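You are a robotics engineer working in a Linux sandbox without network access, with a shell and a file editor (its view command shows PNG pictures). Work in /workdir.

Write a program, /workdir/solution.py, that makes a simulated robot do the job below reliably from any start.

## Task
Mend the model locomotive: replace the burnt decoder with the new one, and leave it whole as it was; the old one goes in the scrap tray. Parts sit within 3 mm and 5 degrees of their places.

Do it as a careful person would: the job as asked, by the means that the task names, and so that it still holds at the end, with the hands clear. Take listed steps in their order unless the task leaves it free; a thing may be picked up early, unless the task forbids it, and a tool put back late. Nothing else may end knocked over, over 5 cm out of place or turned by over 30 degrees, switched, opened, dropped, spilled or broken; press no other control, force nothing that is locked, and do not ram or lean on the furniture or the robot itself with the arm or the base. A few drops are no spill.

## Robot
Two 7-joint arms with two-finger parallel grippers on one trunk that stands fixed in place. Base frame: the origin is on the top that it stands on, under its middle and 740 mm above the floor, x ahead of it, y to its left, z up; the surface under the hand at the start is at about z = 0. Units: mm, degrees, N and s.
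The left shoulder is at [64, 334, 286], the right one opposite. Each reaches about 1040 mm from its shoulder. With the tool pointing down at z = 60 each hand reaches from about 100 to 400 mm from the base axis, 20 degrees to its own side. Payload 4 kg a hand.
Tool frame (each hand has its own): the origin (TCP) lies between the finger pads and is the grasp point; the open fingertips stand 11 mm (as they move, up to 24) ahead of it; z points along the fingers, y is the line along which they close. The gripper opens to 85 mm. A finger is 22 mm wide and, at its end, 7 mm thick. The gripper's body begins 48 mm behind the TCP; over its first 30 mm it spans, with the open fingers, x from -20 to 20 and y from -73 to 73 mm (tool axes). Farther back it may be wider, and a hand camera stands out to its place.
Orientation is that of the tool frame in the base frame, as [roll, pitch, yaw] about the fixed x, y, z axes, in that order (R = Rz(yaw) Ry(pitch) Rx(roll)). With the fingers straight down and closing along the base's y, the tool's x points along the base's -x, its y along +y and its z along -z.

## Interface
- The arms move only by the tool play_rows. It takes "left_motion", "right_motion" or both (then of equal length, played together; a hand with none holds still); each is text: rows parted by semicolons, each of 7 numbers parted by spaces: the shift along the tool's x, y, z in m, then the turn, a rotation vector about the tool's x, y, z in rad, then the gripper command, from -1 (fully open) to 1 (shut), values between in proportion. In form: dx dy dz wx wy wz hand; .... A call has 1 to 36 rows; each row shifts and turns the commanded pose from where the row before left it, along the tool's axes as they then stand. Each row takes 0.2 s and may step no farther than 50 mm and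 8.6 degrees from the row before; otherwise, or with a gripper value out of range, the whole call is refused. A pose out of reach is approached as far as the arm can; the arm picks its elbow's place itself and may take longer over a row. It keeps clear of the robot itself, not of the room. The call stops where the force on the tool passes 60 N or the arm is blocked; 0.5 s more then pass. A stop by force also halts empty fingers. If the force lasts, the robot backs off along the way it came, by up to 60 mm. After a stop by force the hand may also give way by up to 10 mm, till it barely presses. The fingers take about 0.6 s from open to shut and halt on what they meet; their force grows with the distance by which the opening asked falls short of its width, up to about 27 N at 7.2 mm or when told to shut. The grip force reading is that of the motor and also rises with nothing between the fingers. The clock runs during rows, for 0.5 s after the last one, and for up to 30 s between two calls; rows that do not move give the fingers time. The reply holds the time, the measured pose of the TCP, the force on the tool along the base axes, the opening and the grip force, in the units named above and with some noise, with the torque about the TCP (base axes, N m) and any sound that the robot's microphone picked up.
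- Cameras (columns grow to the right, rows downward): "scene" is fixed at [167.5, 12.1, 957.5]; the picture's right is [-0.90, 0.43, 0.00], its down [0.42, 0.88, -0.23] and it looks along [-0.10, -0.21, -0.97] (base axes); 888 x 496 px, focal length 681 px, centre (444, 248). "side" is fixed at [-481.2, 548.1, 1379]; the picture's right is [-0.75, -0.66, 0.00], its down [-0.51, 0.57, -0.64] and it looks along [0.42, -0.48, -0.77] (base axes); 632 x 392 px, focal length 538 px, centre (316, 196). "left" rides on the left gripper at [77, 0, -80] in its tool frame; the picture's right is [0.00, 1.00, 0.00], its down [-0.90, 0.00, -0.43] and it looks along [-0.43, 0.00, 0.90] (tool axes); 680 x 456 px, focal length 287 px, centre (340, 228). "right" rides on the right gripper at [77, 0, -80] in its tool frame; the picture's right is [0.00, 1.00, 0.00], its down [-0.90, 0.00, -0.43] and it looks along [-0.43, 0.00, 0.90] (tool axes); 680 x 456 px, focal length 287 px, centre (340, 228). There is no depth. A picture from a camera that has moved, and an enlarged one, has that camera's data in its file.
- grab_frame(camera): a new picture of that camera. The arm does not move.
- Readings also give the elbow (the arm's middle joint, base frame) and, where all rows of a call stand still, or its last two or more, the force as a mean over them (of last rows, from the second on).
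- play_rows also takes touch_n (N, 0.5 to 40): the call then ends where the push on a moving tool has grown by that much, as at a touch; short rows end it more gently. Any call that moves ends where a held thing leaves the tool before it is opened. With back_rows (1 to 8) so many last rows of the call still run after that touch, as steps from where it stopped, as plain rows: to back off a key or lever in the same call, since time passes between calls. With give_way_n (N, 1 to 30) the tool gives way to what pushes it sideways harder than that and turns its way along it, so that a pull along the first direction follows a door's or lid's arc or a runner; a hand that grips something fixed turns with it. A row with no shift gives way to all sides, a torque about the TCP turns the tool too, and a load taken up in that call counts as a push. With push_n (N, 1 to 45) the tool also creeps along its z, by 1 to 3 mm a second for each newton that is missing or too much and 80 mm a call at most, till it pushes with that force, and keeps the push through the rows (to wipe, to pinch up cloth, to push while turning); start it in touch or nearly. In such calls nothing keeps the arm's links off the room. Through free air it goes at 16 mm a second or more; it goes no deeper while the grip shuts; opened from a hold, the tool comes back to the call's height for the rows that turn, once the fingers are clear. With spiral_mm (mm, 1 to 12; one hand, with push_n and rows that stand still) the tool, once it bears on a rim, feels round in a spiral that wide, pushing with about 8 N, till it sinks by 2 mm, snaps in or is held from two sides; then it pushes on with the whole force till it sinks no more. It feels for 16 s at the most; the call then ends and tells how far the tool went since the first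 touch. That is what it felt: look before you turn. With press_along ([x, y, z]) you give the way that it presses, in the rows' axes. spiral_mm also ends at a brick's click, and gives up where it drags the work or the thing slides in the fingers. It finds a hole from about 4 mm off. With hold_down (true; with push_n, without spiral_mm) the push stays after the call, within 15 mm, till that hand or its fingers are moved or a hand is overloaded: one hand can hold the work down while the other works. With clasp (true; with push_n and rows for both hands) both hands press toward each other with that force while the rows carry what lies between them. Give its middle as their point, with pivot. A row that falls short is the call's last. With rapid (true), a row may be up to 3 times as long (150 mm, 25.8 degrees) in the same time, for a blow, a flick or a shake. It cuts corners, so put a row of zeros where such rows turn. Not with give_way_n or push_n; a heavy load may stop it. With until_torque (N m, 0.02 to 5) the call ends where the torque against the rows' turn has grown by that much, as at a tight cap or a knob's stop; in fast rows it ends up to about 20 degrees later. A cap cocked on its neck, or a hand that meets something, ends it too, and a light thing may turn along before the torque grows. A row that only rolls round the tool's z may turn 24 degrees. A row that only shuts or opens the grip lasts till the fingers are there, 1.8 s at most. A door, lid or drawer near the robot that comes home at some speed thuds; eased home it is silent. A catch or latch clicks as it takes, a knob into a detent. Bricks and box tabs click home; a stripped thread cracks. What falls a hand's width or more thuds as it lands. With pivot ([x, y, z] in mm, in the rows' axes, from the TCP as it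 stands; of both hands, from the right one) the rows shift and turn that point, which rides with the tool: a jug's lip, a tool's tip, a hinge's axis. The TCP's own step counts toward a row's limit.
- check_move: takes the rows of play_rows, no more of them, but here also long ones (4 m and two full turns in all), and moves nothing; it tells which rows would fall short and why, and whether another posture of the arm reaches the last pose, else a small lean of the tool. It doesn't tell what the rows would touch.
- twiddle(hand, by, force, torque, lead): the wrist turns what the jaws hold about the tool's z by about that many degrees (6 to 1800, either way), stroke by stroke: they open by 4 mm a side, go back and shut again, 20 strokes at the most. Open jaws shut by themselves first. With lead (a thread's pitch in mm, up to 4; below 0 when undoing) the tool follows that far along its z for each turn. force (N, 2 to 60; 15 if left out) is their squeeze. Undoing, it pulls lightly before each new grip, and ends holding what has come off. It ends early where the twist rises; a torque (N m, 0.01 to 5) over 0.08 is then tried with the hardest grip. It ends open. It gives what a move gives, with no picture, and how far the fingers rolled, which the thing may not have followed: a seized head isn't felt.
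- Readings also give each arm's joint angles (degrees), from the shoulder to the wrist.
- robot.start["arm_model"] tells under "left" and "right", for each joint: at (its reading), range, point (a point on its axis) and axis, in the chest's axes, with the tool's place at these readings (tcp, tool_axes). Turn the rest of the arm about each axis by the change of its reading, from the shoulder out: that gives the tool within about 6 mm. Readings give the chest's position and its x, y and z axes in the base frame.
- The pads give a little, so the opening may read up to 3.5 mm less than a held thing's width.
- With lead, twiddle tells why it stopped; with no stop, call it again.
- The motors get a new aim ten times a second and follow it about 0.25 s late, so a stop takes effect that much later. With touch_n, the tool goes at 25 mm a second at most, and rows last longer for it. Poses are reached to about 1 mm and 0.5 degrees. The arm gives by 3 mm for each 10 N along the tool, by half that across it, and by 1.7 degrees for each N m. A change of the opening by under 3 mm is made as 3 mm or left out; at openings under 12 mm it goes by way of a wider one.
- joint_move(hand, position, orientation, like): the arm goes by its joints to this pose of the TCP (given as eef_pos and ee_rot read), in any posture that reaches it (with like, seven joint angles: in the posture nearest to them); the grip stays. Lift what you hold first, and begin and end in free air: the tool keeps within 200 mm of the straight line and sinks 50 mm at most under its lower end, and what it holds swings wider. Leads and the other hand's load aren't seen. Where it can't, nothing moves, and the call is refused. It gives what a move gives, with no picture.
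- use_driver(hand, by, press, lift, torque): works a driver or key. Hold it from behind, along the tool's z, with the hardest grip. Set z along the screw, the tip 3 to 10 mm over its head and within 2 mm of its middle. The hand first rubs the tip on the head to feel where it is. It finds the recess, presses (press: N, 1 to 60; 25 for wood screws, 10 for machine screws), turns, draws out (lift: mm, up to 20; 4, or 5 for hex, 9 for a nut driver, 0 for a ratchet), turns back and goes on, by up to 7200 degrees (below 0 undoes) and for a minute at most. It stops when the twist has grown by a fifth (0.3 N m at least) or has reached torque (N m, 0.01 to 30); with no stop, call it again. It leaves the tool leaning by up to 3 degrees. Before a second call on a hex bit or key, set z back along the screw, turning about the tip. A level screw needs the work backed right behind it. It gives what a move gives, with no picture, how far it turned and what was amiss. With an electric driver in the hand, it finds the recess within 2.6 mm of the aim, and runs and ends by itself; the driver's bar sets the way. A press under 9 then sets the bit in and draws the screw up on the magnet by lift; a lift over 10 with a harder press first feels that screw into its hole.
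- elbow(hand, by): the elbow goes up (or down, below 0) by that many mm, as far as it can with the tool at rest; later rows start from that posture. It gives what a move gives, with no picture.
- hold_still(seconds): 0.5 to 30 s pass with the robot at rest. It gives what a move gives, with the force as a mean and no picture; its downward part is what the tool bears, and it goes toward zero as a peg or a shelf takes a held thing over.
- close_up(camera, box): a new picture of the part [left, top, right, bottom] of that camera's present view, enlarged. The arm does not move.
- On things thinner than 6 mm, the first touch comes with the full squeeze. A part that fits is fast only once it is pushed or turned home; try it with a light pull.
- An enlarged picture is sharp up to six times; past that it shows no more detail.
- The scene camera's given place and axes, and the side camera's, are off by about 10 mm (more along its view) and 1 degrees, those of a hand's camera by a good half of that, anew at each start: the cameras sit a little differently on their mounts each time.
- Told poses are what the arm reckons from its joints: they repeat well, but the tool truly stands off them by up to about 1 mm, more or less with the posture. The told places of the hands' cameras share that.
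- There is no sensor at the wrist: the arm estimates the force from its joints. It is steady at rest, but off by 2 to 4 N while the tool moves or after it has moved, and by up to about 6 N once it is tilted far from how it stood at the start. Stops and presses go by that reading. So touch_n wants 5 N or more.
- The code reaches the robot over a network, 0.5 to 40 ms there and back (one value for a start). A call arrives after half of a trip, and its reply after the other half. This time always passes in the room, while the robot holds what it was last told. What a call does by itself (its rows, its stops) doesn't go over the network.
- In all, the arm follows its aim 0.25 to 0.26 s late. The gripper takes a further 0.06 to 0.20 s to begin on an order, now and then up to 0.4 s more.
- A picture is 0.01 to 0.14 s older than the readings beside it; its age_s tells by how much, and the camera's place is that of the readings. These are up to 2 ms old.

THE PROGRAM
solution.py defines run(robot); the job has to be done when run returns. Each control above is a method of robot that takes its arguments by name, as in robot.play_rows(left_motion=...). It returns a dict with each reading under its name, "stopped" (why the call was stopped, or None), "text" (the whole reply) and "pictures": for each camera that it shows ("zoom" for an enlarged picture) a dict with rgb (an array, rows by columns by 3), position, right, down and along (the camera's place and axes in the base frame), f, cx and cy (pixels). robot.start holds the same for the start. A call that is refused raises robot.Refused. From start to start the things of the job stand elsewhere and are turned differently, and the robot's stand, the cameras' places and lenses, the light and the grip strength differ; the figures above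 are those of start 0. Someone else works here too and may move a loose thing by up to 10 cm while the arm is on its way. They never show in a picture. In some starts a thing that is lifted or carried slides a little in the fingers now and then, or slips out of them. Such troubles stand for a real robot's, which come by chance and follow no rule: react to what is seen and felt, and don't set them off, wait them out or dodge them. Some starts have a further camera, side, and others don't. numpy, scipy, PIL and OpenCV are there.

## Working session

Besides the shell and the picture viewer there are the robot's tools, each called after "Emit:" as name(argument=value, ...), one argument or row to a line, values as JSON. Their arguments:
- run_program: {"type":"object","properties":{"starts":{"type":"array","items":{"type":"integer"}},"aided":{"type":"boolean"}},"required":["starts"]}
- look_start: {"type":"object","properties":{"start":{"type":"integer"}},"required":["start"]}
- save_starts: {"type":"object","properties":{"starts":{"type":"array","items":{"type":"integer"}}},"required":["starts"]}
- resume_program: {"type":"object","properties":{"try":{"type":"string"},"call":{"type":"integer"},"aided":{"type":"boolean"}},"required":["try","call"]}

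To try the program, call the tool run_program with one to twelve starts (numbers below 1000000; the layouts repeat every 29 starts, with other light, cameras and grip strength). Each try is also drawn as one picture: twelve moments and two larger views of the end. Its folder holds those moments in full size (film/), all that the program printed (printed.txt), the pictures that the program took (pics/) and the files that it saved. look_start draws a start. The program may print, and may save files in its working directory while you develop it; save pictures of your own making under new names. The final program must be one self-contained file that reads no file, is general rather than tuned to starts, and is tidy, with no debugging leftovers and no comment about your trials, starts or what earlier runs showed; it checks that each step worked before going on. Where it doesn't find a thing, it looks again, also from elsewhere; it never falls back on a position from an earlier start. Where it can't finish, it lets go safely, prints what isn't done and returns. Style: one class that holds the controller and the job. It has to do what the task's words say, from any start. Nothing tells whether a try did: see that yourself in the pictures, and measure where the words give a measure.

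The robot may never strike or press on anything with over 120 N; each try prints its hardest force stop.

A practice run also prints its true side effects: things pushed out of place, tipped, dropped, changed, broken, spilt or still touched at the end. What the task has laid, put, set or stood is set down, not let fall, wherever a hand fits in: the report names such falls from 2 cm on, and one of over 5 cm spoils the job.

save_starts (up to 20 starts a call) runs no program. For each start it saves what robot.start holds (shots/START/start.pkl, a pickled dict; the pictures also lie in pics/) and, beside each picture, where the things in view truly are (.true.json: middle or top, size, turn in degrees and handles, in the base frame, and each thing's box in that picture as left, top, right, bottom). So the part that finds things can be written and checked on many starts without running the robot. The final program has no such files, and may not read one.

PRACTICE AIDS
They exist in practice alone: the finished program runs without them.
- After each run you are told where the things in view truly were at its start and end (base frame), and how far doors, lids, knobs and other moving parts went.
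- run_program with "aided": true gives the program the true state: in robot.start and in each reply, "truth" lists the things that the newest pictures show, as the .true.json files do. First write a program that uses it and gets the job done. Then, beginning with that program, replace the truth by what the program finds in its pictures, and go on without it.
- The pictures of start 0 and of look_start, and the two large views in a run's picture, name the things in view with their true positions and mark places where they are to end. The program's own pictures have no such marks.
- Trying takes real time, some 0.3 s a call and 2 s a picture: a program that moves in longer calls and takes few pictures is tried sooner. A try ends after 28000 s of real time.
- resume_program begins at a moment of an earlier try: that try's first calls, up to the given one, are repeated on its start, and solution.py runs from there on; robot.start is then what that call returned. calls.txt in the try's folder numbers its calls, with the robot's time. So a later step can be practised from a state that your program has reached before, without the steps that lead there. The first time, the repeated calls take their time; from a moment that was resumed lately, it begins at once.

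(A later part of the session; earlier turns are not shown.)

```bash
cd /workdir && sed -n 420,880p sol.py
```

```text
        if any(abs(self.twist(stop)[0]) > 168 for stop in stops):
            return None
        for detours in ((False, True), (True,)):
            way = [self.aim['left']]
            try:
                for stop, load in zip(stops, [self.held, None] if self.held else [None, grasp, None]):
                    way += self.route(way[-1], stop, load, detours)
                verdict = self.ask('check_move', left_motion=self.rows(self.poses(way, 300, 70, 1)))['text']
            except (RuntimeError, self.robot.Refused):
                break
            if 'every row is in reach' in verdict:
                return way
            if 'would meet' not in verdict:
                break
        return None

    def travel(self, goal):
        way = self.way(goal) or self.route(self.aim['left'], goal, self.held)
        self.move(*way, step=25 if self.held else 40, angle=6 if self.held else 8, still=2)

    # Pictures

    @staticmethod
    def told_camera(picture):
        return pose(picture['position'], np.transpose([picture[axis] for axis in ('right', 'down', 'along')]))

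    def camera(self, view, error=None):
        return view.told @ nudged(np.eye(4), self.mount_error if error is None else error)

    def view(self, picture):
        screens = {'fingers': (self.tool(), finger_boxes(self.width()))}
        if self.held:
            screens[self.held.name] = (self.tool() @ self.held.grip, MODELS[self.held.name].boxes + [[-1], [1]])
        return Bag(rgb=cv2.GaussianBlur(picture['rgb'].astype(np.float32), (0, 0), 1), f=picture['f'],
                   centre=np.array([picture['cx'], picture['cy']]) - .5, size=np.array(picture['rgb'].shape[1::-1]),
                   told=self.told_camera(picture), screens=screens, masks={})

    def look(self, points=None, margin=6):
        """A picture from the left hand, enlarged round the points if some are given."""
        if points is not None:
            whole = self.view(self.robot.start['pictures']['left'])
            whole.told = self.tool() @ self.camera_in_tool
            pixels, depth = project(whole, inv(self.camera(whole)), points)
            zoom = np.min(whole.size / (np.ptp(pixels, axis=0) + 2 * margin * whole.f / depth.mean()))
            if zoom > 1.05:
                half = whole.size / min(zoom, 5) / 2
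                middle = np.clip((pixels.min(0) + pixels.max(0)) / 2, half, whole.size - half)
                box = [int(round(value)) for value in (*middle - half, *middle + half)]
                return self.view(self.ask('close_up', camera='left', box=box)['pictures']['zoom'])
        return self.view(self.ask('grab_frame', camera='left')['pictures']['left'])

    def balance_colours(self, view):
        """Takes the commonest colour on the table near the robot for the table's, and so learns the colour cast."""
        ground = np.insert(GRID[70:300:2, 40:150:2], 2, 0, axis=2)
        colours = sample(view.rgb, project(view, inv(self.camera(view)), ground)[0]).reshape(-1, 3) + 1
        colours /= colours.sum(1, keepdims=True)
        commonest = max(colours[::20], key=lambda colour: np.sum(norm(colours - colour, axis=1) < .012))
        self.balance = np.float32(TABLE_COLOUR / colours[norm(colours - commonest, axis=1) < .015].mean(0))

    def mask(self, view, colour):
        if colour not in view.masks:
            red, green, blue = np.moveaxis(view.rgb * self.balance, -1, 0)
            total = red + green + blue + 10
            view.masks[colour] = np.float32(COLOURS[colour]((red - blue) / total, (2 * green - red - blue) / total))
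        return view.masks[colour]

    def render(self, thing, T, view, pixels):
        """Which part of the thing each pixel shows: -1 for none, -2 behind the hand or outside the picture."""
        camera = self.camera(view)
        eye, rays = camera[:3, 3], np.c_[(pixels - view.centre) / view.f, np.ones(len(pixels))] @ camera[:3, :3].T
        reach = ray_hits(thing.boxes, T, eye, rays)
        for index in thing.discs:
            low, high = thing.boxes[index, :, :2]
            hits = apply(inv(T), eye + rays * reach[:, [index]].clip(max=1e4))[:, :2]
            reach[norm((2 * hits - low - high) / (high - low), axis=1) > 1, index] = np.inf
        part = np.where(np.isfinite(reach.min(1)), reach.argmin(1), -1)
        for name, (place, solid) in view.screens.items():
            if MODELS.get(name) is not thing:
                part[ray_hits(solid, place, eye, rays).min(1) < reach.min(1)] = -2
        part[np.any((pixels < 3) | (pixels > view.size - 4), axis=1)] = -2
        return part

    def likeness(self, thing, T, views, count=22):
        """Overlap (0 to 1) of the thing's colours at that pose with those in the two views that show it best."""
        scores = []
        for view in views:
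            outline = project(view, inv(self.camera(view)) @ T, thing.corners)[0].clip(0, view.size)
            spread = (np.arange(count ** 2)[:, None] * [.7548777, .5698403] % 1 - .5) * 1.4 + .5
            pixels = outline.min(0) + np.ptp(outline, axis=0) * spread
            part = self.render(thing, T, view, pixels)
            shown = np.array(thing.colours + ['', ''])[part]
            both = either = 0
            for colour in set(thing.colours):
                counts = shown == colour if colour in DULL else (part > -2) & ~np.isin(shown, DULL)
                seen = (sample(self.mask(view, colour), pixels[None])[0] > .5) & counts
                weight = 2 if colour in ('orange', 'gold') else 1
                both += weight * np.sum(seen & (shown == colour))
                either += weight * np.sum(seen | (shown == colour))
            scores.append(both / (either + count / 2))
        return np.mean(sorted(scores)[-2:])

    def climb(self, thing, T, views, steps, axes=np.eye(3)):
        """Improves the likeness by ever smaller steps (mm and degrees) along the axes."""
        best = self.likeness(thing, T, views, 36)
        for scale in (1, .5, .25):
            for _ in range(8):
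                before = best
                for step in [sign * scale * row for row in np.diag(steps) if row.any() for sign in (1, -1)]:
                    trial = nudged(T, step, axes)
                    score = self.likeness(thing, trial, views, 36)
                    if score > best + .002:
                        best, T = score, trial
                if best == before:
                    break
        return T

    def match_edges(self, thing, T, view, reach):
        """Pairs the thing's outline, colour borders and creases with edges in the picture within reach (mm)."""
        local = inv(self.camera(view)) @ T
        sight = inv(local)[:3, 3] - thing.points
        front = [np.sum(normal * sight, 1) > 0 for normal in (thing.first, thing.second)]
        tangent, corner = np.cross(thing.first, thing.second), thing.first + thing.second
        outward = unit(np.cross(tangent, sight))
        outward *= np.sign(np.sum(outward * corner, 1))[:, None]
        inner, outer = (self.render(thing, T, view, project(view, local, thing.points + side * outward)[0])
                        for side in (-.7, .7))
        names = np.array(thing.colours + ['', ''])
        own = (inner == thing.part) | ((outer == thing.part) & front[0] & front[1])
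        crease = front[0] & front[1] & (inner == outer) & np.isin(names[inner], thing.creased)
        visible = own & (front[0] | front[1]) & (np.minimum(inner, outer) > -2)
        keep = np.flatnonzero(visible & (crease | (names[inner] != names[outer])))
        if len(keep) < 5:
            return None
        points = (thing.points + (front[0] ^ front[1])[:, None] * thing.radius * (outward - corner))[keep]
        pixels, depth = project(view, local, points)
        along = unit(project(view, local, points + tangent[keep])[0] - pixels)
        across = along[:, ::-1] * [1, -1]
        across *= np.sign(np.sum(across * (project(view, local, points + outward[keep])[0] - pixels), 1))[:, None]
        scale = np.median(depth) / view.f
        span = int(max(2, reach / scale)) + 5
        steps = np.arange(-span, span + 1)

        def profile(image):
            lines = pixels[:, None] + steps[:, None] * across[:, None]
            return sum(sample(image, lines + s * along[:, None]) for s in (-2, 0, 2)) / 3

        inside = sum((1. * (names[inner] == colour) - (names[outer] == colour))[keep, None]
                     * profile(self.mask(view, colour)) for colour in set(thing.colours))
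        border = cv2.filter2D(inside, -1, np.array([[1, 1, 1, 0, 0, 0, -1, -1, -1]]) / 3).clip(0, 1)
        for colour in thing.creased:
            solid = cv2.dilate(profile(self.mask(view, colour)), np.ones((1, 7)))
            border = np.where((crease & (names[inner] == colour))[keep, None], solid, border)
        slope = norm(np.gradient(profile(view.rgb), axis=1), axis=2)
        rows = np.arange(len(keep))
        best = np.argmax(np.sqrt(slope) * border * (1 - .3 * abs(steps) / span) * (abs(steps) <= span - 4), axis=1)
        found = (border[rows, best] > .4) & (slope[rows, best] > 1.5)
        best = best.clip(3, 2 * span - 3)
        for _ in range(2):
            best += np.argmax([slope[rows, best + d] for d in (-1, 0, 1)], axis=0) - 1
        before, peak, after = (slope[rows, best + d] for d in (-1, 0, 1))
        shift = steps[best] + np.clip((before - after) / (2 * np.minimum(before + after - 2 * peak, -1e-6)), -.5, .5)
        return Bag(view=view, points=points[found], across=across[found], scale=scale, sought=len(keep),
                   pixels=(pixels + shift[:, None] * across)[found]) if found.any() else None

    def fit(self, thing, prior, slack, views, axes=np.eye(3), reaches=(3, 1.5, .8, .5), calibrate=False):
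        """Refines a pose on the edges in the views; gives it with the share of the edges that then lie on the model.

        slack is how far the prior may be off, along and about the axes. With calibrate the error in the camera's
        mounting is found along with it.
        """
        free = 12 if calibrate else 6
        slack, x = np.r_[slack, 5, 5, 8, .6, .6, .6][:free], np.r_[np.zeros(6), self.mount_error]
        for reach in reaches:
            matches = [m for m in (self.match_edges(thing, nudged(prior, x[:6], axes), v, reach) for v in views) if m]
            if not matches:
                return prior, 0
            noise = np.concatenate([np.full(len(m.points), np.hypot(.1, .7 * m.scale)) for m in matches])
            weight = np.concatenate([np.full(len(m.points), 50 / max(m.sought, 50)) for m in matches]) / noise ** 2

            def misses(x):
                T = nudged(prior, x[:6], axes)
                gaps = [project(m.view, inv(self.camera(m.view, x[6:])) @ T, m.points)[0] - m.pixels for m in matches]
                return np.concatenate([m.scale * np.sum(m.across * gap, 1) for m, gap in zip(matches, gaps)])

            for tolerance in (.6, .4, .25, .15):
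                miss = misses(x)
                slopes = np.array([(misses(x + d) - miss) / .01 for d in .01 * np.eye(12)[:free]])
                trust = weight / (1 + (miss / (noise + tolerance * reach)) ** 2) ** 2
                x[:free] -= np.linalg.solve(slopes * trust @ slopes.T + np.diag(slack ** -2),
                                            slopes * trust @ miss + x[:free] / slack ** 2)
            self.mount_error = x[6:].copy()
        return nudged(prior, x[:6], axes), np.sum(abs(misses(x)) < 3 * noise) / sum(m.sought for m in matches)

    # Finding things

    def ground_map(self, views, colour, height):
        """For each view and table cell whether that colour shows there at that height; NaN where it can't be seen."""
        layers = []
        for view in views:
            pixels = project(view, inv(self.camera(view)), np.insert(GRID, 2, height, axis=2))[0]
            visible = np.pad(np.ones(view.size[::-1] - 2, np.float32), 1)
            for place, box in [(place, box) for place, solid in view.screens.values() for box in solid]:
                outline = project(view, inv(self.camera(view)) @ place, corners([box]))[0]
                cv2.fillConvexPoly(visible, cv2.convexHull(np.int32(outline.clip(-5000, 5000))), 0)
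            layers.append(np.where(sample(visible, pixels) > .5, sample(self.mask(view, colour), pixels), np.nan))
        return np.array(layers)

    def find_flat(self, name, views):
        """Finds a thing that always stands on the table by its template; tells whether it did."""
        patches, yaws = TEMPLATES[name]
        maps = {}
        for colour, height, *_ in patches:
            layers = self.ground_map(views, colour, height)
            maps[colour] = np.float32((np.nansum(layers, 0) + .004) / (np.isfinite(layers).sum(0) + .01))
        size = int(max(norm(np.abs([xs, ys]).max(1)) for _, _, xs, ys, _ in patches) / CELL) + 2
        offsets = CELL * (np.stack(np.mgrid[-size:size + 1, -size:size + 1][::-1], -1))
        best, place = 0, None
        for yaw in yaws:
            local, score = offsets @ turn('z', yaw)[:2, :2], 0
            for colour, _, xs, ys, weight in patches:
                depth = np.minimum(local - [xs[0], ys[0]], [xs[1], ys[1]] - local).min(2)
                kernel = np.float32(np.clip(depth / CELL + .5, 0, 1))
                score += weight * cv2.filter2D(maps[colour], -1, kernel / kernel.sum(), borderType=cv2.BORDER_CONSTANT)
            cell = np.unravel_index(np.argmax(score), score.shape)
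            if score[cell] > best:
                best, place = score[cell], pose([*GRID[cell], 0], turn('z', yaw))
        found = best > .55
        if found and name == 'tray':
            fits = [self.fit_tray(place @ pose(rotation=turn('z', yaw)), views) for yaw in (0, 90)]
            place, share = max(fits, key=lambda fit: fit[1])
            found = share > .4
        if found:
            self.places[name] = place @ LEAFLET_SLOPE if name == 'leaflet' else place
        return found

    def fit_tray(self, prior, views):
        place, share = self.fit(MODELS['tray'], prior, [4, 4, .3, .2, .2, 3], views, reaches=(5, 3, 1.5))
        return level(place, 0), share

    def spots(self, name, view):
        """Rays toward the patches in a picture that have the colour and size of the thing's mark."""
        thing, camera = MODELS[name], self.camera(view)
        size = np.prod(np.ptp(thing.boxes[thing.mark], axis=0).clip(5)) ** (1 / 3) * view.f / camera[2, 3]
        mask = self.mask(view, thing.colours[thing.mark])
        blob = cv2.GaussianBlur(mask, (0, 0), size / 2) - cv2.GaussianBlur(mask, (0, 0), size * 1.2)
        peaks = np.argwhere((blob > .08) & (blob >= cv2.dilate(blob, np.ones((2 * int(size) + 1,) * 2))))
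        rays = unit(np.c_[(peaks[:, ::-1] - view.centre) / view.f, np.ones(len(peaks))] @ camera[:3, :3].T)
        wanted = rays[:, 2] < -.4
        lookalikes = {'leaflet'} if name in ('shell', 'chassis') else {'leaflet', *HOMES} - {name}
        for other in lookalikes & set(self.places):
            wanted &= np.isinf(ray_hits(SOLIDS[other] + [[-2], [2]], self.places[other], camera[:3, 3], rays).min(1))
        return rays[wanted]

    def refine(self, thing, T, views):
        stride = thing.size / 12
        T = self.climb(thing, T, views, [stride, stride, stride, 0, 0, 8])
        for _ in range(2):
            T, share = self.fit(thing, T, [4, 4, 4, 3, 3, 6], views, reaches=(stride, stride / 2, .8))
        likeness = self.likeness(thing, T, views, 40)
        return Bag(place=T, share=share, likeness=likeness, score=likeness + share / 3)

    def search(self, name, views):
        """The pose in which the thing best explains the views, with its likeness.

        Where the edges fit poorly, the other ways of lying on the same spot are tried as well.
        """
        thing, guesses = MODELS[name], []
        marked = thing.boxes[np.equal(thing.colours, thing.colours[thing.mark])]
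        mark = np.average(marked.mean(1), axis=0, weights=np.ptp(marked, axis=1).prod(1))
        on_rails = name == 'chassis' or (name == 'shell' and self.latched[name])
        rests, floors = (thing.rests[:1], [DECK]) if on_rails else (thing.rests, [0, 12, DECK])
        for view in views:
            eye = self.camera(view)[:3, 3]
            for ray, rest, floor in product(self.spots(name, view), rests, floors):
                trials = []
                for yaw in range(0, 360, 24):
                    T = resting(thing, turn('z', yaw) @ rest, (0, 0), floor)
                    T[:3, 3] += eye + ray * (apply(T, mark) - eye)[2] / ray[2] - apply(T, mark)
                    trials.append(T)
                T = max(trials, key=lambda T: self.likeness(thing, T, [view], 14))
                on_table = np.all((T[:2, 3] > GRID[0, 0]) & (T[:2, 3] < GRID[-1, -1]))
                if on_table and (name != 'chassis' or apart(T, self.places[name])[0] < 130):
                    guesses.append(T)
        guesses = sorted(guesses, key=lambda T: -self.likeness(thing, T, views))[:6]
        if name in self.places:
            guesses.append(self.places[name])
        if not guesses:
            return None, 0
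        best = max((self.refine(thing, T, views) for T in guesses), key=lambda fit: fit.score)
        if best.share < .7 and best.likeness > .3:
            middle, heading = (thing.corners.min(0) + thing.corners.max(0)) / 2, level(best.place, 0)[:3, :3]
            others = [pose(apply(best.place, middle), heading @ turn('z', flip) @ rest) @ pose(-middle)
                      for rest, flip in product(rests, (0, 180))]
            best = max([best] + [self.refine(thing, T, views) for T in others], key=lambda fit: fit.score)
        return best.place, best.likeness

    def clear_view(self):
        if not self.held:
            self.set_jaws(54)

    def overlook(self, index):
        self.clear_view()
        self.travel(OVERLOOKS[index])
        self.overviews = self.overviews[-2:] + [self.look()]

    def spot(self, name, views):
        """Looks for a thing in pictures from afar; tells whether it shows."""
        if name in TEMPLATES:
            return self.find_flat(name, views)
        place, likeness = self.search(name, views)
        if likeness > .3:
            self.places[name] = place
        return likeness > .3

    def hunt(self, name):
        """Looks over the table from one place after another till the thing shows."""
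        for index in range(len(OVERLOOKS)):
            self.overlook(index)
            if index >= 2 and self.spot(name, self.overviews):
                return
        raise RuntimeError('the %s is nowhere to be seen' % name)

    def views_of(self, name, heights=(90, 140, 210), margin=20):
        """Pictures of where the thing should be, from two sides."""
        place, views, used = self.places[name], [], []
        points = apply(place, MODELS[name].corners)
        middle = np.r_[points.mean(0)[:2], points[:, 2].max()]
        now = sum(self.twist(self.aim['left']))
        inward = unit(OVERLOOKS[0][:3, 3] - middle) * [1, 1, 0]
        self.clear_view()
        for height, shift, swing in product(heights, (0, 80, 200), (0, 45, -45, 90, -90, 135, -135, 180)):
            T = pose(middle + height * UP + shift * inward, facing(now + swing))
            eye = (T @ self.camera_in_tool)[:3, 3]
            pixel = apply(inv(T @ self.camera_in_tool), middle)
            if (all(unit(eye - middle) @ other < .9 for other in used) and -.6 < pixel[1] / pixel[2] < .2
                    and abs(pixel[0] / pixel[2]) < .8 and self.strain(T) < .6 and self.clearance(T, 55) > 12
                    and self.in_sight(name, place, middle + 4 * UP, T) and self.way(T)):
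                self.travel(T)
                views.append(self.look(points, margin))
                used.append(unit(eye - middle))
                if len(views) == 2:
                    break
        return views or [self.look()]

    def inspect(self, name):
        """Measures where the thing lies now, and looks for it anew if it has gone. Gives the pictures it used."""
        lost = name not in self.places
        for _ in range(5):
            if lost:
                self.hunt(name)
            views, expected = self.views_of(name), self.places[name]
            place, likeness = self.search(name, views)
            lost = likeness < .45
            if not lost:
                self.places[name] = place
                if apart(place, expected)[0] < 20:
                    return views
        raise RuntimeError('the %s could not be made out' % name)

    def track(self, name):
        """Corrects the place of a thing from a close picture; it must be nearly where it was."""
        thing, prior = MODELS[name], self.places[name]
        views = [self.look(apply(prior, thing.corners))]
        place, share = self.fit(thing, prior, [2, 2, .6, .5, .5, 1.5], views)
        if share < .3 or self.likeness(thing, place, views) < .45:
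            raise RuntimeError('the %s is not where it was' % name)
        self.places[name] = place

    def track_chassis(self, views):
        """Measures the chassis by its circuit board. It rolls on the rails, so it may have gone some way along them."""
        for again in (False, True):
            views = self.inspect('chassis') if again else views
            prior = level(self.places['chassis'], DECK)
            place, share = self.fit(MODELS['chassis'], prior, [3, 2, .5, .3, .3, 1], views, prior[:3, :3],
                                    reaches=(5, 3, 1.5, .8, .5))
            if share > .35:
                self.places['chassis'] = place
                return
        raise RuntimeError('the circuit board does not show clearly')

    def check_grip(self):
        """Measures how the load sits in the fingers. It counts as slid only if that fits the picture much better."""
        held, thing, tool = self.held, MODELS[self.held.name], self.tool()
        if abs(self.width() - held.width) > 4:
            raise RuntimeError('the %s has left the fingers' % held.name)
        prior, axes, size = tool @ held.grip, tool[:3, :3], thing.size
        views = [self.look(apply(prior, thing.corners), size / 3)]
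        fits = [self.fit(thing, prior, [.05] * 6, views, axes, (.8,)),
                self.fit(thing, prior, [1, 1, 1, .7, 1.5, .7], views, axes, (1.5, .8, .5))]
        if fits[1][1] < .85 or max(apart(fits[1][0], prior)) > 1.5:
            for sag, tilt in product((0, size / 6), (0, -12, 12, -25, 25)):
                T = nudged(raised(prior, -sag), [0, 0, 0, 0, tilt, 0], axes)
                T = self.climb(thing, T, views, [size / 12, 0, size / 12, 0, size / 20, 0], axes)
                T, _ = self.fit(thing, T, [5, 1, 5, .7, 8, .7], views, axes)
                fits.append(self.fit(thing, T, [5, 1, 5, .7, 8, .7], views, axes, (1.5, .8, .5)))
        scores = [self.likeness(thing, T, views, 40) + share - min(sum(apart(T, prior)) / 100, .1) for T, share in fits]
        scores[0] += .08
        if max(scores) > .8:
            held.grip = inv(tool) @ fits[np.argmax(scores)][0]
        if max(scores) <= .8 or np.any(np.greater(apart(held.grip, held.first_grip), (2 + size / 7, 28))):
            raise RuntimeError('the %s has slid in the fingers' % held.name)

    def map_clutter(self):
        """Notes where the overviews show neither the table nor a known thing; wide patches count as tall."""
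        layers = self.ground_map(self.overviews, 'table', 0)
        cells = np.insert(GRID[::2, ::2], 2, 0, axis=2)
        for layer, view in zip(layers, self.overviews):
            eye = self.camera(view)[:3, 3]
            hits = [ray_hits(SOLIDS[name] + [[-10], [10]], place, eye, cells.reshape(-1, 3) - eye).min(1)
                    for name, place in self.places.items()]
            hidden = np.isfinite(np.min(hits, axis=0)).reshape(cells.shape[:2])
            layer[hidden.repeat(2, 0).repeat(2, 1)] = np.nan
        unknown = np.uint8(np.isfinite(layers).any(0) & (np.nansum(layers, 0) < .5))
        for width, height in ((14, 18), (38, 75)):
            patches = cv2.morphologyEx(unknown, cv2.MORPH_OPEN, np.ones((width // CELL,) * 2))
            self.clutter[height] = CELL * cv2.distanceTransform(1 - patches, cv2.DIST_L2, 5)

    def table_places(self, name, rotations=None, patch=64):
        """Poses for the thing on bare table, the best in each patch for each rotation.

        Their costs are low where it stands upright, with room and close by.
        """
        thing = MODELS[name]
        for layer in np.uint8(self.ground_map(self.overviews, 'table', 0) > .5):
            self.bare |= cv2.erode(cv2.medianBlur(layer, 3), np.ones((3, 3)))
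        free = self.bare & np.array([self.distance(np.insert(row, 2, 10, axis=1), {name}) > 9.9 for row in GRID])
        room = CELL * cv2.distanceTransform(np.pad(free[1:-1, 1:-1], 1), cv2.DIST_L2, 5)
        spots = GRID[::4, ::4].reshape(-1, 2)
        patches = spots // patch @ [100, 1]
        remoteness = (norm(spots - HUB, axis=1) + norm(spots - self.shoulder, axis=1)) / 20
        if 'leaflet' in self.places:
            foot = apply(inv(self.places['leaflet']), np.insert(spots, 2, 0, axis=1))
            remoteness -= box_distance(SOLIDS['leaflet'], foot).clip(max=150) / 10
        choices = []
        for rotation in rotations or [turn('z', yaw) @ rest for rest in thing.stands for yaw in range(0, 360, 15)]:
            outline = spots[:, None] + (thing.points[::len(thing.points) // 80] @ rotation.T)[:, :2]
            gap = sample(room, (outline - GRID[0, 0]) / CELL).min(1)
            cost = remoteness - gap.clip(max=25) + slant(rotation[:, 2]) / 12
            if name != 'new decoder' and 'new decoder' in self.places:
                cost += (80 - norm(outline - self.places['new decoder'][:2, 3], axis=2).min(1)).clip(0) / 3
            order = np.array([i for i in np.argsort(cost) if gap[i] >= 3], int)
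            cheapest = order[np.unique(patches[order], return_index=True)[1]]
            choices += [(cost[i], resting(thing, rotation, spots[i], 0)) for i in cheapest]
        return choices

    def tray_places(self):
        """Poses for the burnt decoder in the tray, with costs that are low in the middle."""
        thing, tray = MODELS['burnt decoder'], self.places['tray']
        return [(np.hypot(x, y) / 3, resting(thing, tray[:3, :3] @ turn('z', yaw) @ rest, apply(tray, [x, y, 0]), 4))
                for rest, yaw, x, y in product(thing.rests, range(0, 360, 30), (0, -12, 12), (0, -9, 9))]

    # Planning

    def home(self, name):
        return self.places['chassis'] @ HOMES[name]

    def pressing(self, grasp):
        """The pose of the hand when it has pressed home a thing that it holds so."""
        return self.home(grasp.name) @ inv(grasp.grip)

    def suits(self, tool, grasp, spare=RELEASE, margin=1.2):
```

```bash
cd /workdir && sed -n 880,1295p sol.py; cat tail.py; cat mk.sh
```

```text
    def suits(self, tool, grasp, spare=RELEASE, margin=1.2):
        """Whether the hand fits in at that pose, both shut on the thing and opened by so much to spare."""
        return (slant(-tool[:3, 2]) < 52 and abs(self.twist(tool)[0]) < 166 - margin
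                and all(self.clearance(tool, grasp.width + gap, {grasp.name}) > margin for gap in (0, spare)))

    def serves(self, grasp, tilt=21, margin=1.2):
        """Whether the thing can be pressed home as it is held."""
        return grasp.central and tilt_in_hand(grasp) < tilt and self.suits(self.pressing(grasp), grasp, margin=margin)

    def strain(self, tool):
        """A cost for poses of the hand that lean or lie near the wrist's limit, the robot or a pose that went wrong."""
        return (slant(-tool[:3, 2]) ** 2 / 300
                + max(0, abs(self.twist(tool)[0]) - 135) / 8
                + max(0, 30 - own_gap(tool)) / 2
                + sum(max(0, 20 - np.dot(apart(tool, T), [.5, .125])) for T in self.mishaps))

    def grasps(self, name, place, direct):
        """The ways to take the thing at that place, the easiest first; direct ones also serve to press it home."""
        found = []
        for way in fitting_grasps(name):
            tool = place @ inv(way.grip)
            if abs(tool[2, 1]) > .45 or slant(-tool[:3, 2]) > 52 or (direct and tilt_in_hand(way) > 21):
                continue
            for lift, spare in product((0, 2, 4), (12, RELEASE)):
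                T = raised(tool, lift)
                grasp = Bag(name=name, grip=inv(T) @ place, width=way.width, spare=spare, central=way.central)
                if (self.suits(T, grasp, spare) and self.in_sight(name, place, apply(place, way.spot), T)
                        and (not direct or self.serves(grasp))):
                    # Seen square on, a face tells little about the tilt.
                    square_on = abs(unit((inv(grasp.grip) @ self.camera_in_tool)[:3, 3])).max() > .96
                    grasp.cost = (way.cost + self.strain(T) + 10 * abs(T[2, 1]) + lift - spare / 3 + 2 * square_on
                                  + max(0, 5 - self.clearance(T, way.width + spare, {name}))
                                  + (1.5 * self.strain(self.pressing(grasp)) if direct else tilt_in_hand(grasp) / 5))
                    found.append(grasp)
                    break
        return sorted(found, key=lambda grasp: grasp.cost)

    def best_place(self, grasp, choices, via=()):
        """The cheapest of the choices (cost, place) where a thing that is held so can be set down, or None.

        A thing that is still needed must lie so that it can be taken for pressing home, unless it is held upside down.
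        """
        tools = [(cost, place @ inv(grasp.grip)) for cost, place in choices]
        tools = [(cost, tool) for cost, tool in tools if slant(-tool[:3, 2]) < 52]
        tools.sort(key=lambda choice: choice[0] + self.strain(choice[1]) + apart(choice[1], self.aim['left'])[1] / 40)
        needed = grasp.name != 'burnt decoder' and tilt_in_hand(grasp) < 90
        tried = []
        for _, tool in tools:
            if len(tried) < 12 and self.suits(tool, grasp) and all(sum(apart(tool, T)) > 40 for T in tried):
                place = tool @ grasp.grip
                again = [place @ inv(way.grip) for way in self.grasps(grasp.name, place, True)[:1]] if needed else []
                if again or not needed:
                    if self.way(*via, tool, *again, grasp=grasp):
                        return place
                    tried.append(tool)
        return None

    def choose_grasp(self, name):
        """A grasp in which the thing can go to its goal, or else to a place where it can be taken better, or None."""
        place, scrap = self.places[name], name == 'burnt decoder'
        for grasp in [] if scrap else self.grasps(name, place, True)[:8]:
            if self.way(place @ inv(grasp.grip), self.pressing(grasp), grasp=grasp):
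                return grasp
        choices = self.tray_places() if scrap else self.table_places(name)
        others = [grasp for grasp in self.grasps(name, place, False) if grasp.central or not self.latched[name]]
        for grasp in others[:24]:
            tool = place @ inv(grasp.grip)
            if self.way(tool) and self.best_place(grasp, choices, [tool]) is not None:
                return grasp
        return None

    def choose_drag(self, name):
        """Where the shut fingertips can bear on the thing, and a shift that slides it to where it can be taken."""
        thing, place = MODELS[name], self.places[name]
        body, outline = apply(place, corners(thing.boxes[:1])), apply(place, thing.points[::5]).clip([-1e3, -1e3, 8])
        top = [*body.mean(0)[:2], body[:, 2].max()]
        tools = [pose(top, facing(heading, lean)) @ pose([0, 0, -finger_length(0)])
                 for heading, lean in product(range(0, 360, 15), (0, -20, 20))]
        tools = sorted([T for T in tools if self.clearance(T, 0, {name}) > 1], key=self.strain)
        goals = self.table_places(name, [place[:3, :3]], 24)
        shifts = [(cost, (goal - place)[:3, 3] * [1, 1, 0]) for cost, goal in goals]
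        shifts = sorted([way for way in shifts if 20 < norm(way[1]) < 120], key=lambda way: way[0] + norm(way[1]) / 10)
        least, tries = min(3, self.distance(outline, {name}).min()) - 1, 0
        for _, shift in shifts:
            steps = np.linspace(0, shift, 12)
            if self.distance(np.concatenate(outline + steps[:, None]), {name}).min() < least:
                continue
            fitting = [T for T in tools if all(self.clearance(pose(step) @ T, 0, {name}) > 1 for step in steps[1::2])]
            for tool in fitting[:12:4] if self.grasps(name, pose(shift) @ place, False) else []:
                tries += 1
                if tries < 12 and self.way(tool, pose(shift) @ tool):
                    return tool, shift
        raise RuntimeError('the %s lies so that the hand cannot take it' % name)

    # Handling

    def holding(self, name):
        return self.held is not None and self.held.name == name

    def seated(self, name, distance=3, angle=5):
        """Whether the thing was last seen that close to its home on the chassis."""
        return np.all(np.less(apart(self.places[name], self.home(name)), (distance, angle)))

    def in_tray(self):
        middle = apply(inv(self.places['tray']), self.places['burnt decoder'][:3, 3])
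        return abs(middle[0]) < 36 and abs(middle[1]) < 31 and middle[2] < 24

    def shut_on(self, name):
        """Shuts the fingers, and gives the pose of the tool as they took hold.

        On a clipped-on shell they shut with the hand already rising: the squeeze alone may free the clips, which catch
        again unless the shell leaves at once.
        """
        start, tool = self.aim['left'], self.tool()
        self.last_taken = name
        if name != 'shell' or not self.latched[name]:
            self.set_jaws(0)
            return self.tool()
        self.move(raised(start, -3))
        wide, self.opening['left'] = self.opening['left'], 0
        self.play([raised(start, 3 * row) for row in range(6)], openings=[wide] + [0] * 5)
        if self.latched[name]:
            self.move(raised(start, 2), step=1.5)
        return raised(tool, 2)

    def pick(self, grasp):
        """Closes the fingers on the thing, looking once more just above it and with the fingers round it."""
        name = grasp.name
        self.set_jaws(grasp.width + grasp.spare)
        goal = self.places[name] @ inv(grasp.grip)
        away = unit(UP - goal[2, 1] * goal[:3, 1]) * (np.ptp(MODELS[name].corners[:, 2]) + 4)
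        self.mishaps.append(goal)
        self.travel(pose(away) @ goal)
        self.track(name)
        self.settle(pose(away) @ self.places[name] @ inv(grasp.grip))
        if self.move(pose(-away) @ self.aim['left'], step=4, still=1, touch_n=7):
            raise RuntimeError('the fingers met something beside the %s' % name)
        self.track(name)
        self.settle(self.places[name] @ inv(grasp.grip))
        tool = self.shut_on(name)
        if abs(self.width() - grasp.width) > 3:
            self.set_jaws(grasp.width + grasp.spare)
            raise RuntimeError('the fingers did not close on the %s' % name)
        self.mishaps.pop()
        grasp.grip = grasp.first_grip = inv(tool) @ self.places.pop(name)
        self.held = grasp

    def unplug(self):
        """Rocks a decoder loose and draws it slowly out; a straight pull would lift the chassis off the rails."""
        name, start = self.held.name, self.aim['left']
        pivot = self.home(name) @ pose([0, 0, -4.5])
        for angle in (-9, -12, 9):
            rocked = pivot @ pose(rotation=turn('y', angle)) @ inv(pivot) @ start
            self.move(rocked, angle=1.4)
            self.move(pose(8.5 * UP + pivot[:3, 0] * angle / 9) @ rocked, step=.7)
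            if not self.latched[name]:
                return
            self.move(start, step=1, angle=1.5)

    def drag(self, name):
        """Slides a thing out of a spot that is too cramped for a grasp."""
        tool, shift = self.choose_drag(name)
        self.set_jaws(0)
        self.travel(raised(tool, 12))
        if self.move(raised(tool, -6), step=1.5, touch_n=5):
            bearing = raised(self.aim['left'], -2.2)
            self.move(bearing, pose(shift) @ bearing, step=4)
        self.places[name] = pose(shift) @ self.places[name]
        self.move(raised(self.aim['left'], 40), step=8)

    def take(self, name):
        """Takes the thing and lifts it, easing it off the chassis if it sits there."""
        fast = self.seated(name, 5, 10)
        self.latched[name] &= fast
        grasp = self.choose_grasp(name)
        if not grasp:
            if not fast:
                self.drag(name)
            raise RuntimeError('there was no room to take the %s' % name)
        self.pick(grasp)
        if fast and name != 'shell':
            self.unplug()
        if self.latched[name]:
            self.mishaps.append(self.aim['left'])
            raise RuntimeError('the %s did not come loose' % name)
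        over_chassis = (self.tool() @ self.held.grip)[2, 3] > DECK - 10
        self.move(raised(self.aim['left'], 55 if over_chassis and name == 'shell' else 30), step=10, still=2)
        self.check_grip()

    def release(self):
        """Opens the fingers and draws the hand up off the thing."""
        held, self.held, tool = self.held, None, self.tool()
        self.places[held.name] = tool @ held.grip
        self.set_jaws(held.width + RELEASE)
        self.back_off(pose(45 * unit(UP - tool[2, 1] * tool[:3, 1])) @ self.aim['left'], 10)

    def carry(self, choices):
        """Takes the load to just above the best of the places, and gives that place."""
        for _ in range(3):
            place = self.best_place(self.held, choices)
            if place is None:
                raise RuntimeError('there is no room for the %s' % self.held.name)
            tool = place @ inv(self.held.grip)
            self.travel(raised(tool, 35))
            self.check_grip()
            if max(apart(place @ inv(self.held.grip), tool)) < 4:
                break
        return place

    def set_down(self, place):
        """Lowers the load gently to its place and lets go."""
        tool = place @ inv(self.held.grip)
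        self.settle(raised(tool, 30))
        if self.move(raised(tool, 3), step=4, touch_n=6) or self.move(raised(tool, -.7), step=1, still=1, touch_n=6):
            self.check_grip()
            if (self.tool() @ self.held.grip - place)[2, 3] > 3.5 + MODELS[self.held.name].size / 20:
                self.mishaps.append(tool)
                raise RuntimeError('something is in the way of the %s' % self.held.name)
        self.release()

    def press_home(self, hover, force):
        """Lines the load up over its home on the chassis and presses it in, feeling for the way if it meets a rim."""
        name = self.held.name

        def goal(height):
            return raised(self.pressing(self.held), height)

        def height():
            return (self.tool() - goal(0))[2, 3]

        for _ in range(3):
            back = unit((goal(0) @ self.camera_in_tool - goal(0))[:3, 3] * [1, 1, 0]) * MODELS[name].size * -.55
            self.travel(pose(back) @ goal(60))
            self.track_chassis([self.look(apply(self.places['chassis'], MODELS['chassis'].corners), 10)])
            for _ in range(3):
                self.check_grip()
                if max(apart(self.tool(), goal(hover + 18))) < 4:
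                    break
                self.travel(goal(hover + 18))
            self.settle(goal(hover))
            start = self.aim['left']
            self.move(raised(start, -hover), step=1, touch_n=6)
            if hover - 6 < height() < 10:
                down = list(-self.aim['left'][2, :3])
                self.move(self.aim['left'], still=3, push_n=force, spiral_mm=3, press_along=down)
            if height() < hover - 6:
                self.move(raised(self.aim['left'], -height() - force / 3), step=1, touch_n=force)
            if self.latched[name]:
                self.move(raised(self.tool(), -2), step=2)
                return
            self.back_off(raised(start, 10), 2)
        raise RuntimeError('the %s did not snap home' % name)

    # The job

    def park_right_arm(self):
        self.move(RIGHT_REST, hand='right')
        for _ in range(2):
            self.reading = self.ask('elbow', hand='right', by=150)

    def survey(self):
        """Finds the things, and calibrates the hand camera on the shell."""
        for index in range(3):
            self.overlook(index)
        self.balance_colours(self.overviews[0])
        self.find_flat('leaflet', self.overviews)
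        if not self.spot('shell', self.overviews):
            self.hunt('shell')
        place = self.climb(MODELS['shell'], level(self.places['shell'], DECK), self.overviews, [8, 8, 0, 0, 0, 4])
        self.places['shell'] = place
        views = list(self.overviews)
        for spot, swing in (([45, 0, 135], 80), ([-45, 0, 135], -80), ([0, 0, 100], 0)):
            self.travel(place @ pose(spot, facing(swing)))
            views.append(self.look(apply(place, MODELS['shell'].corners), 18))
        for reaches in ((12, 8, 5, 3), (3, 1.5, .8, .5)):
            place, share = self.fit(MODELS['shell'], level(place, DECK), [10, 10, .3, .2, .2, 3], views,
                                    reaches=reaches, calibrate=True)
        if share < .5:
            raise RuntimeError('the shell does not show clearly enough to calibrate the camera')
        self.places.update({'shell': place, 'chassis': place, 'burnt decoder': place @ SOCKET})
        self.find_flat('leaflet', self.overviews)
        self.find_flat('pad', self.overviews)
        for name in ('tray', 'new decoder'):
            if not self.spot(name, self.overviews):
                self.hunt(name)
        self.map_clutter()

    def remove_shell(self):
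        if not self.holding('shell'):
            self.inspect('shell')
            if self.latched['shell']:
                self.places['chassis'] = level(self.places['shell'], DECK) @ inv(HOMES['shell'])
            outline = apply(inv(self.places['chassis']) @ self.places['shell'], MODELS['shell'].points)
            if box_distance(SOLIDS['chassis'], outline).min() > 20:
                return
            self.take('shell')
        self.set_down(self.carry(self.table_places('shell')))

    def scrap_burnt_decoder(self):
        name = 'burnt decoder'
        if not self.holding(name):
            views = self.inspect(name)
            if self.in_tray():
                return
            if self.seated(name, 15, 12):
                self.track_chassis(views)
            if self.seated(name, 5, 10):
                self.places[name] = self.home(name)
            self.take(name)
        for _ in range(3):
            place, tray = self.carry(self.tray_places()), self.places['tray']
            if self.fit_tray(tray, [self.look()])[1] > .5:
                break
            if not self.find_flat('tray', self.views_of('tray', (140, 210), 150)):
                self.hunt('tray')
            if apart(tray, self.places['tray'])[0] < 8:
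                place = self.carry(self.tray_places())
                break
        self.set_down(place)
        self.inspect(name)
        if not self.in_tray():
            raise RuntimeError('the burnt decoder is not in the tray')

    def take_for_pressing(self, name):
        """Takes the thing so that it can be pressed home, setting it down for a better grasp where that is needed."""
        for _ in range(4):
            if not self.holding(name):
                self.inspect(name)
                self.take(name)
            if self.serves(self.held, 32, -.5) and self.way(self.pressing(self.held)):
                return
            self.set_down(self.carry(self.table_places(name)))
        raise RuntimeError('the %s could not be turned the right way' % name)

    def install(self, name, hover, force):
        """Presses the thing home on the chassis, unless it has snapped in already, and checks how it sits."""
        if not self.latched[name]:
            self.take_for_pressing(name)
            self.press_home(hover, force)
        if self.held:
            self.release()
        views = self.inspect(name)
        if name != 'shell':
            self.track_chassis(views)
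            self.latched[name] &= self.seated(name, 8, 15)
        if not (self.latched[name] and self.seated(name)):
            raise RuntimeError('the %s does not sit in its place' % name)

    def recover(self):
        """Gets the hand clear and empty after a setback."""
        self.reading = self.ask('hold_still', seconds=.5)
        if self.held and abs(self.width() - self.held.width) > 4:
            lost, self.held = self.held, None
            self.set_jaws(lost.width + RELEASE)
        elif self.held and self.latched[self.held.name]:
            self.release()
        if not self.held and self.aim['left'][2, 3] < 100:
            self.move(raised(self.aim['left'], 45), step=10)
        aside = pose(20 * unit(np.r_[HUB - self.aim['left'][:2, 3], 0])) @ self.aim['left']
        if own_gap(self.aim['left']) < 30 and self.is_clear(aside, self.held, 3):
            self.move(aside, step=10)
        if self.held:
            self.put_aside()

    def put_aside(self):
        """Lowers the load onto bare table close by, which sets it level again if it hangs askew, and lets go."""
        held = self.held
        here = self.tool() @ held.grip
        choices = [(cost + apart(place, here)[0] / 10, place) for cost, place in self.table_places(held.name)]
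        for grip in (held.grip, held.first_grip):
            place = self.best_place(Bag(**vars(held) | {'grip': grip}), choices)
            if place is not None:
                tool = place @ inv(grip)
                self.travel(raised(tool, MODELS[held.name].size / 2))
                self.move(raised(tool, -1), step=3, still=1, touch_n=10)
                self.release()
                return
        raise RuntimeError('there is no room for the %s' % held.name)

    def put_down_here(self):
        self.move(raised(self.aim['left'], 15 - self.aim['left'][2, 3]), step=4, touch_n=6)
        self.release()

    def attempt(self, action):
        """Tells whether the action worked."""
        try:
            action()
            return True
        except (RuntimeError, self.robot.Refused) as trouble:
            print('Setback:', trouble)
            return False

    def run(self):
        steps = [('parking the right arm', self.park_right_arm),
                 ('finding the things', self.survey),
                 ('taking the shell off', self.remove_shell),
                 ('putting the burnt decoder in the scrap tray', self.scrap_burnt_decoder),
                 ('plugging the new decoder in', lambda: self.install('new decoder', 10, 17)),
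                 ('putting the shell back on', lambda: self.install('shell', 12, 30))]
        setbacks = 0
        while steps and setbacks < 8:
            if self.attempt(steps[0][1]):
                print('Done:', steps.pop(0)[0])
                setbacks = 0
            else:
                self.attempt(self.recover)
                setbacks += 1
        for letting_go in (self.put_aside, self.put_down_here):
            if self.held:
                self.attempt(letting_go)
        if steps:
            print('Not done:', '; '.join(title for title, _ in steps))


def run(robot):
    Mender(robot).run()


# ---- development logging (not part of the final program)
import pickle as _pk, time as _tm, traceback as _tb, os as _os
_LOG = []
def _six(T): return np.r_[T[:3,3],Rotation.from_matrix(T[:3,:3]).as_euler('xyz',degrees=True)]
def _f(v,n=1): return '['+' '.join(('%.'+str(n)+'f')%x for x in v)+']'
def _log(s): _LOG.append(s)
class _Proxy:
    def __init__(s, r): s.r=r; s.start=r.start; s.Refused=r.Refused; s.n=0; s.truth={}; s.checks=0; s.t=0; s.t0=_tm.time()
    def __getattr__(s, name):
        f=getattr(s.r,name)
        def call(**k):
            s.n+=1
            if _tm.time()-s.t0>1700: raise TimeoutError('watchdog')
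            try: o=f(**k)
            except s.Refused as e:
                _log('%3d   %s REFUSED %s'%(s.n,name,str(e)[:200])); raise
            for t in o.get('truth') or []: s.truth[t['name']]=t
            extra=' | '.join(l[:300] for l in o['text'].split('\n') if l and not l.startswith(('left_','right_','chest','time_s','left joints','right joints')))
            if name=='check_move':
                s.checks+=1
                if 'every row is in reach' not in extra: _log('%3d   check %s'%(s.n,extra[:170]))
            elif 'left_eef_pos' in o:
                s.t=o['time_s']; rows=k.get('left_motion','').count(';')+1
                _log('%3d   t%.0f %s%d %s %s F%s w%.1f %s %s'%(s.n,s.t,name[0],rows,_f(o['left_eef_pos']),_f(o['left_ee_rot']),_f(o['left_wrist_force']),o['left_gripper_width'],'T%g'%k['touch_n'] if 'touch_n' in k else '',extra))
            return o
        return call
def _draw(M,thing,T,view,label):
    im=np.ascontiguousarray(view.rgb[:,:,::-1].clip(0,255).astype(np.uint8))
    local=inv(M.camera(view))@T; allp=project(view,local,thing.corners)[0]
    lo,hi=allp.min(0).clip(0,view.size),allp.max(0).clip(0,view.size); c=(lo+hi)/2; k=max(680/view.size[0],min(4,(np.array([680,456])/(hi-lo+100)).min())); o=c-np.array([680,456])/k/2
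    im=cv2.warpAffine(im,np.array([[k,0,-o[0]*k],[0,k,-o[1]*k]],float),(680,456),flags=cv2.INTER_CUBIC)
    P=lambda u:tuple(int(round(a*8)) for a in np.clip((u-o)*k,-3000,3000))
    for b in allp.reshape(-1,8,2):
        for i in range(8):
            for j in (1,2,4):
                if not i&j: cv2.line(im,P(b[i]),P(b[i|j]),(0,255,0),1,cv2.LINE_AA,3)
    m=M.match_edges(thing,T,view,.6)
    if m:
        for p in m.pixels: cv2.circle(im,P(p),9,(255,0,255),-1,cv2.LINE_AA,3)
    cv2.putText(im,label,(5,20),0,.6,(0,255,255),2); return im
_TN={'shell':'locomotive shell','chassis':'locomotive chassis','new decoder':'new decoder','burnt decoder':'burnt decoder','tray':'scrap tray','pad':'antistatic pad','leaflet':'locomotive leaflet'}
class _Dev(Mender):
    def __init__(s,robot):
        s.all=[]; s.ov=[]; s.events=[]; super().__init__(robot)
    def view(s,p):
        v=super().view(p); v.raw=p['rgb']; return v
    def look(s,*a,**k):
        v=super().look(*a,**k); v.id=len(s.all); v.truth=dict(s.robot.truth); v.call=s.robot.n; v.raw=cv2.imencode('.png',v.raw)[1].tobytes(); s.all.append(v)
        if len(s.all)>14: s.all[-14]=Bag(**{k:x for k,x in vars(s.all[-14]).items() if k not in('rgb','masks')})
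        return v
    def tr(s,name):
        t=s.robot.truth.get(_TN[name])
        return ' truth %s y%s t%s'%(t['centre'],t['yaw'],t['tilt']) if t else ''
    def note(s,what,name,T,views,extra=''):
        n=len(s.events); s.events.append(dict(what=what,name=name,T=T,views=[v.id for v in views],mount=s.mount_error.copy(),places=dict(s.places),held=s.held and dict(vars(s.held))))
        _log('E%d %s %s %s v%s %s%s'%(n,what,name,_f(_six(T)) if T is not None else None,[v.id for v in views],extra,s.tr(name)))
        if T is not None and name in MODELS:
            for v in views[-2:]: s.ov.append(('%02d_%d'%(n,v.id),cv2.imencode('.jpg',_draw(s,MODELS[name],T,v,'E%d %s %s v%d'%(n,what,name,v.id)))[1].tobytes()))
    def fit(s,*a,**k):
        r=super().fit(*a,**k); s.share=r[1]; s.fitted=r[0]
        if k.get('calibrate'): s.note('cal','shell',r[0],a[3],'share %.2f mount %s'%(r[1],_f(s.mount_error,2)))
        return r
    def search(s,name,views,*a,**k):
        t=_tm.process_time(); r=super().search(name,views,*a,**k); s.note('search',name,r[0],views,'like %.2f cpu %.0f'%(r[1],_tm.process_time()-t)); return r
    def find_flat(s,name,views,*a,**k):
        r=super().find_flat(name,views,*a,**k); s.note('flat',name,s.places.get(name),views,str(r)); return r
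    def fit_tray(s,prior,views):
        r=super().fit_tray(prior,views)
        if len(views)==1: s.note('traycheck','tray',r[0],views,'share %.2f'%r[1])
        return r
    def pick(s,g):
        _log('## pick %s w%d tool %s'%(g.name,g.width,_f(_six(s.places[g.name]@inv(g.grip)),0))); return super().pick(g)
    def track(s,name,*a,**k):
        try: return super().track(name,*a,**k)
        finally: s.note('track',name,s.fitted,s.all[-1:],'share %.2f'%s.share)
    def track_chassis(s,views,*a,**k):
        try: return super().track_chassis(views,*a,**k)
        finally: s.note('board','chassis',s.fitted,views,'share %.2f'%s.share)
    def check_grip(s,*a,**k):
        n=s.held.name
        try: return super().check_grip(*a,**k)
        finally:
            if s.held: s.note('grip',n,s.tool()@s.held.grip,s.all[-1:],'in hand %s'%(_f(_six(s.held.grip@pose(rotation=facing(0))))))
_print=print
def print(*a):
    if a[0]!='Done:': _print(*a)
    _log('## '+' '.join(map(str,a)))
def run(robot):
    P=_Proxy(robot); M=_Dev(P); t0=_tm.time()
    try: M.run()
    except Exception: print(_tb.format_exc()[-500:])
    _print('calls',P.n,'checks',P.checks,'pics',len(M.all),'sim',round(P.t),'real',round(_tm.time()-t0),'cpu',round(_tm.process_time()))
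    open('log.txt','w').write('\n'.join(_LOG)+'\n')
    _pk.dump(dict(views=[{k:x for k,x in vars(v).items() if k not in('rgb','masks')} for v in M.all],events=M.events,ov=dict(M.ov),balance=M.balance,clutter=M.clutter),open('dev.pkl','wb'))
def _resumed(robot, folder, ev, start, opening):
    P=_Proxy(robot); now=robot.start; P.start=_pk.load(open('/workdir/shots/%d/start.pkl'%(start%29),'rb')); M=_Dev(P)
    D=_pk.load(open('/workdir/runs/%s/dev.pkl'%folder,'rb')); e=D['events'][ev]
    M.reading=now; M.aim={h:M.tool(h) for h in M.aim}; M.opening['left']=opening; M.balance=D['balance']; M.mount_error=e['mount']; M.places=e['places']; M.clutter=D['clutter'] if isinstance(D['clutter'],dict) else {75:D['clutter']}; M.held=e['held'] and Bag(**e['held'])
    for v in D['views'][:3]:
        v=dict(v); v['rgb']=cv2.GaussianBlur(cv2.imdecode(np.frombuffer(v['raw'],np.uint8),1).astype(np.float32),(0,0),1); v['masks']={}; M.overviews.append(Bag(**v))
    return P,M
def _dump(M):
    open('log.txt','w').write('\n'.join(_LOG)+'\n')
    _pk.dump(dict(views=[{k:x for k,x in vars(v).items() if k not in('rgb','masks')} for v in M.all],events=M.events,ov=dict(M.ov),balance=M.balance,clutter=M.clutter),open('dev.pkl','wb'))
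#!/bin/sh
cd /workdir && cat sol.py tail.py > solution.py && python -c "import solution" && echo built
```

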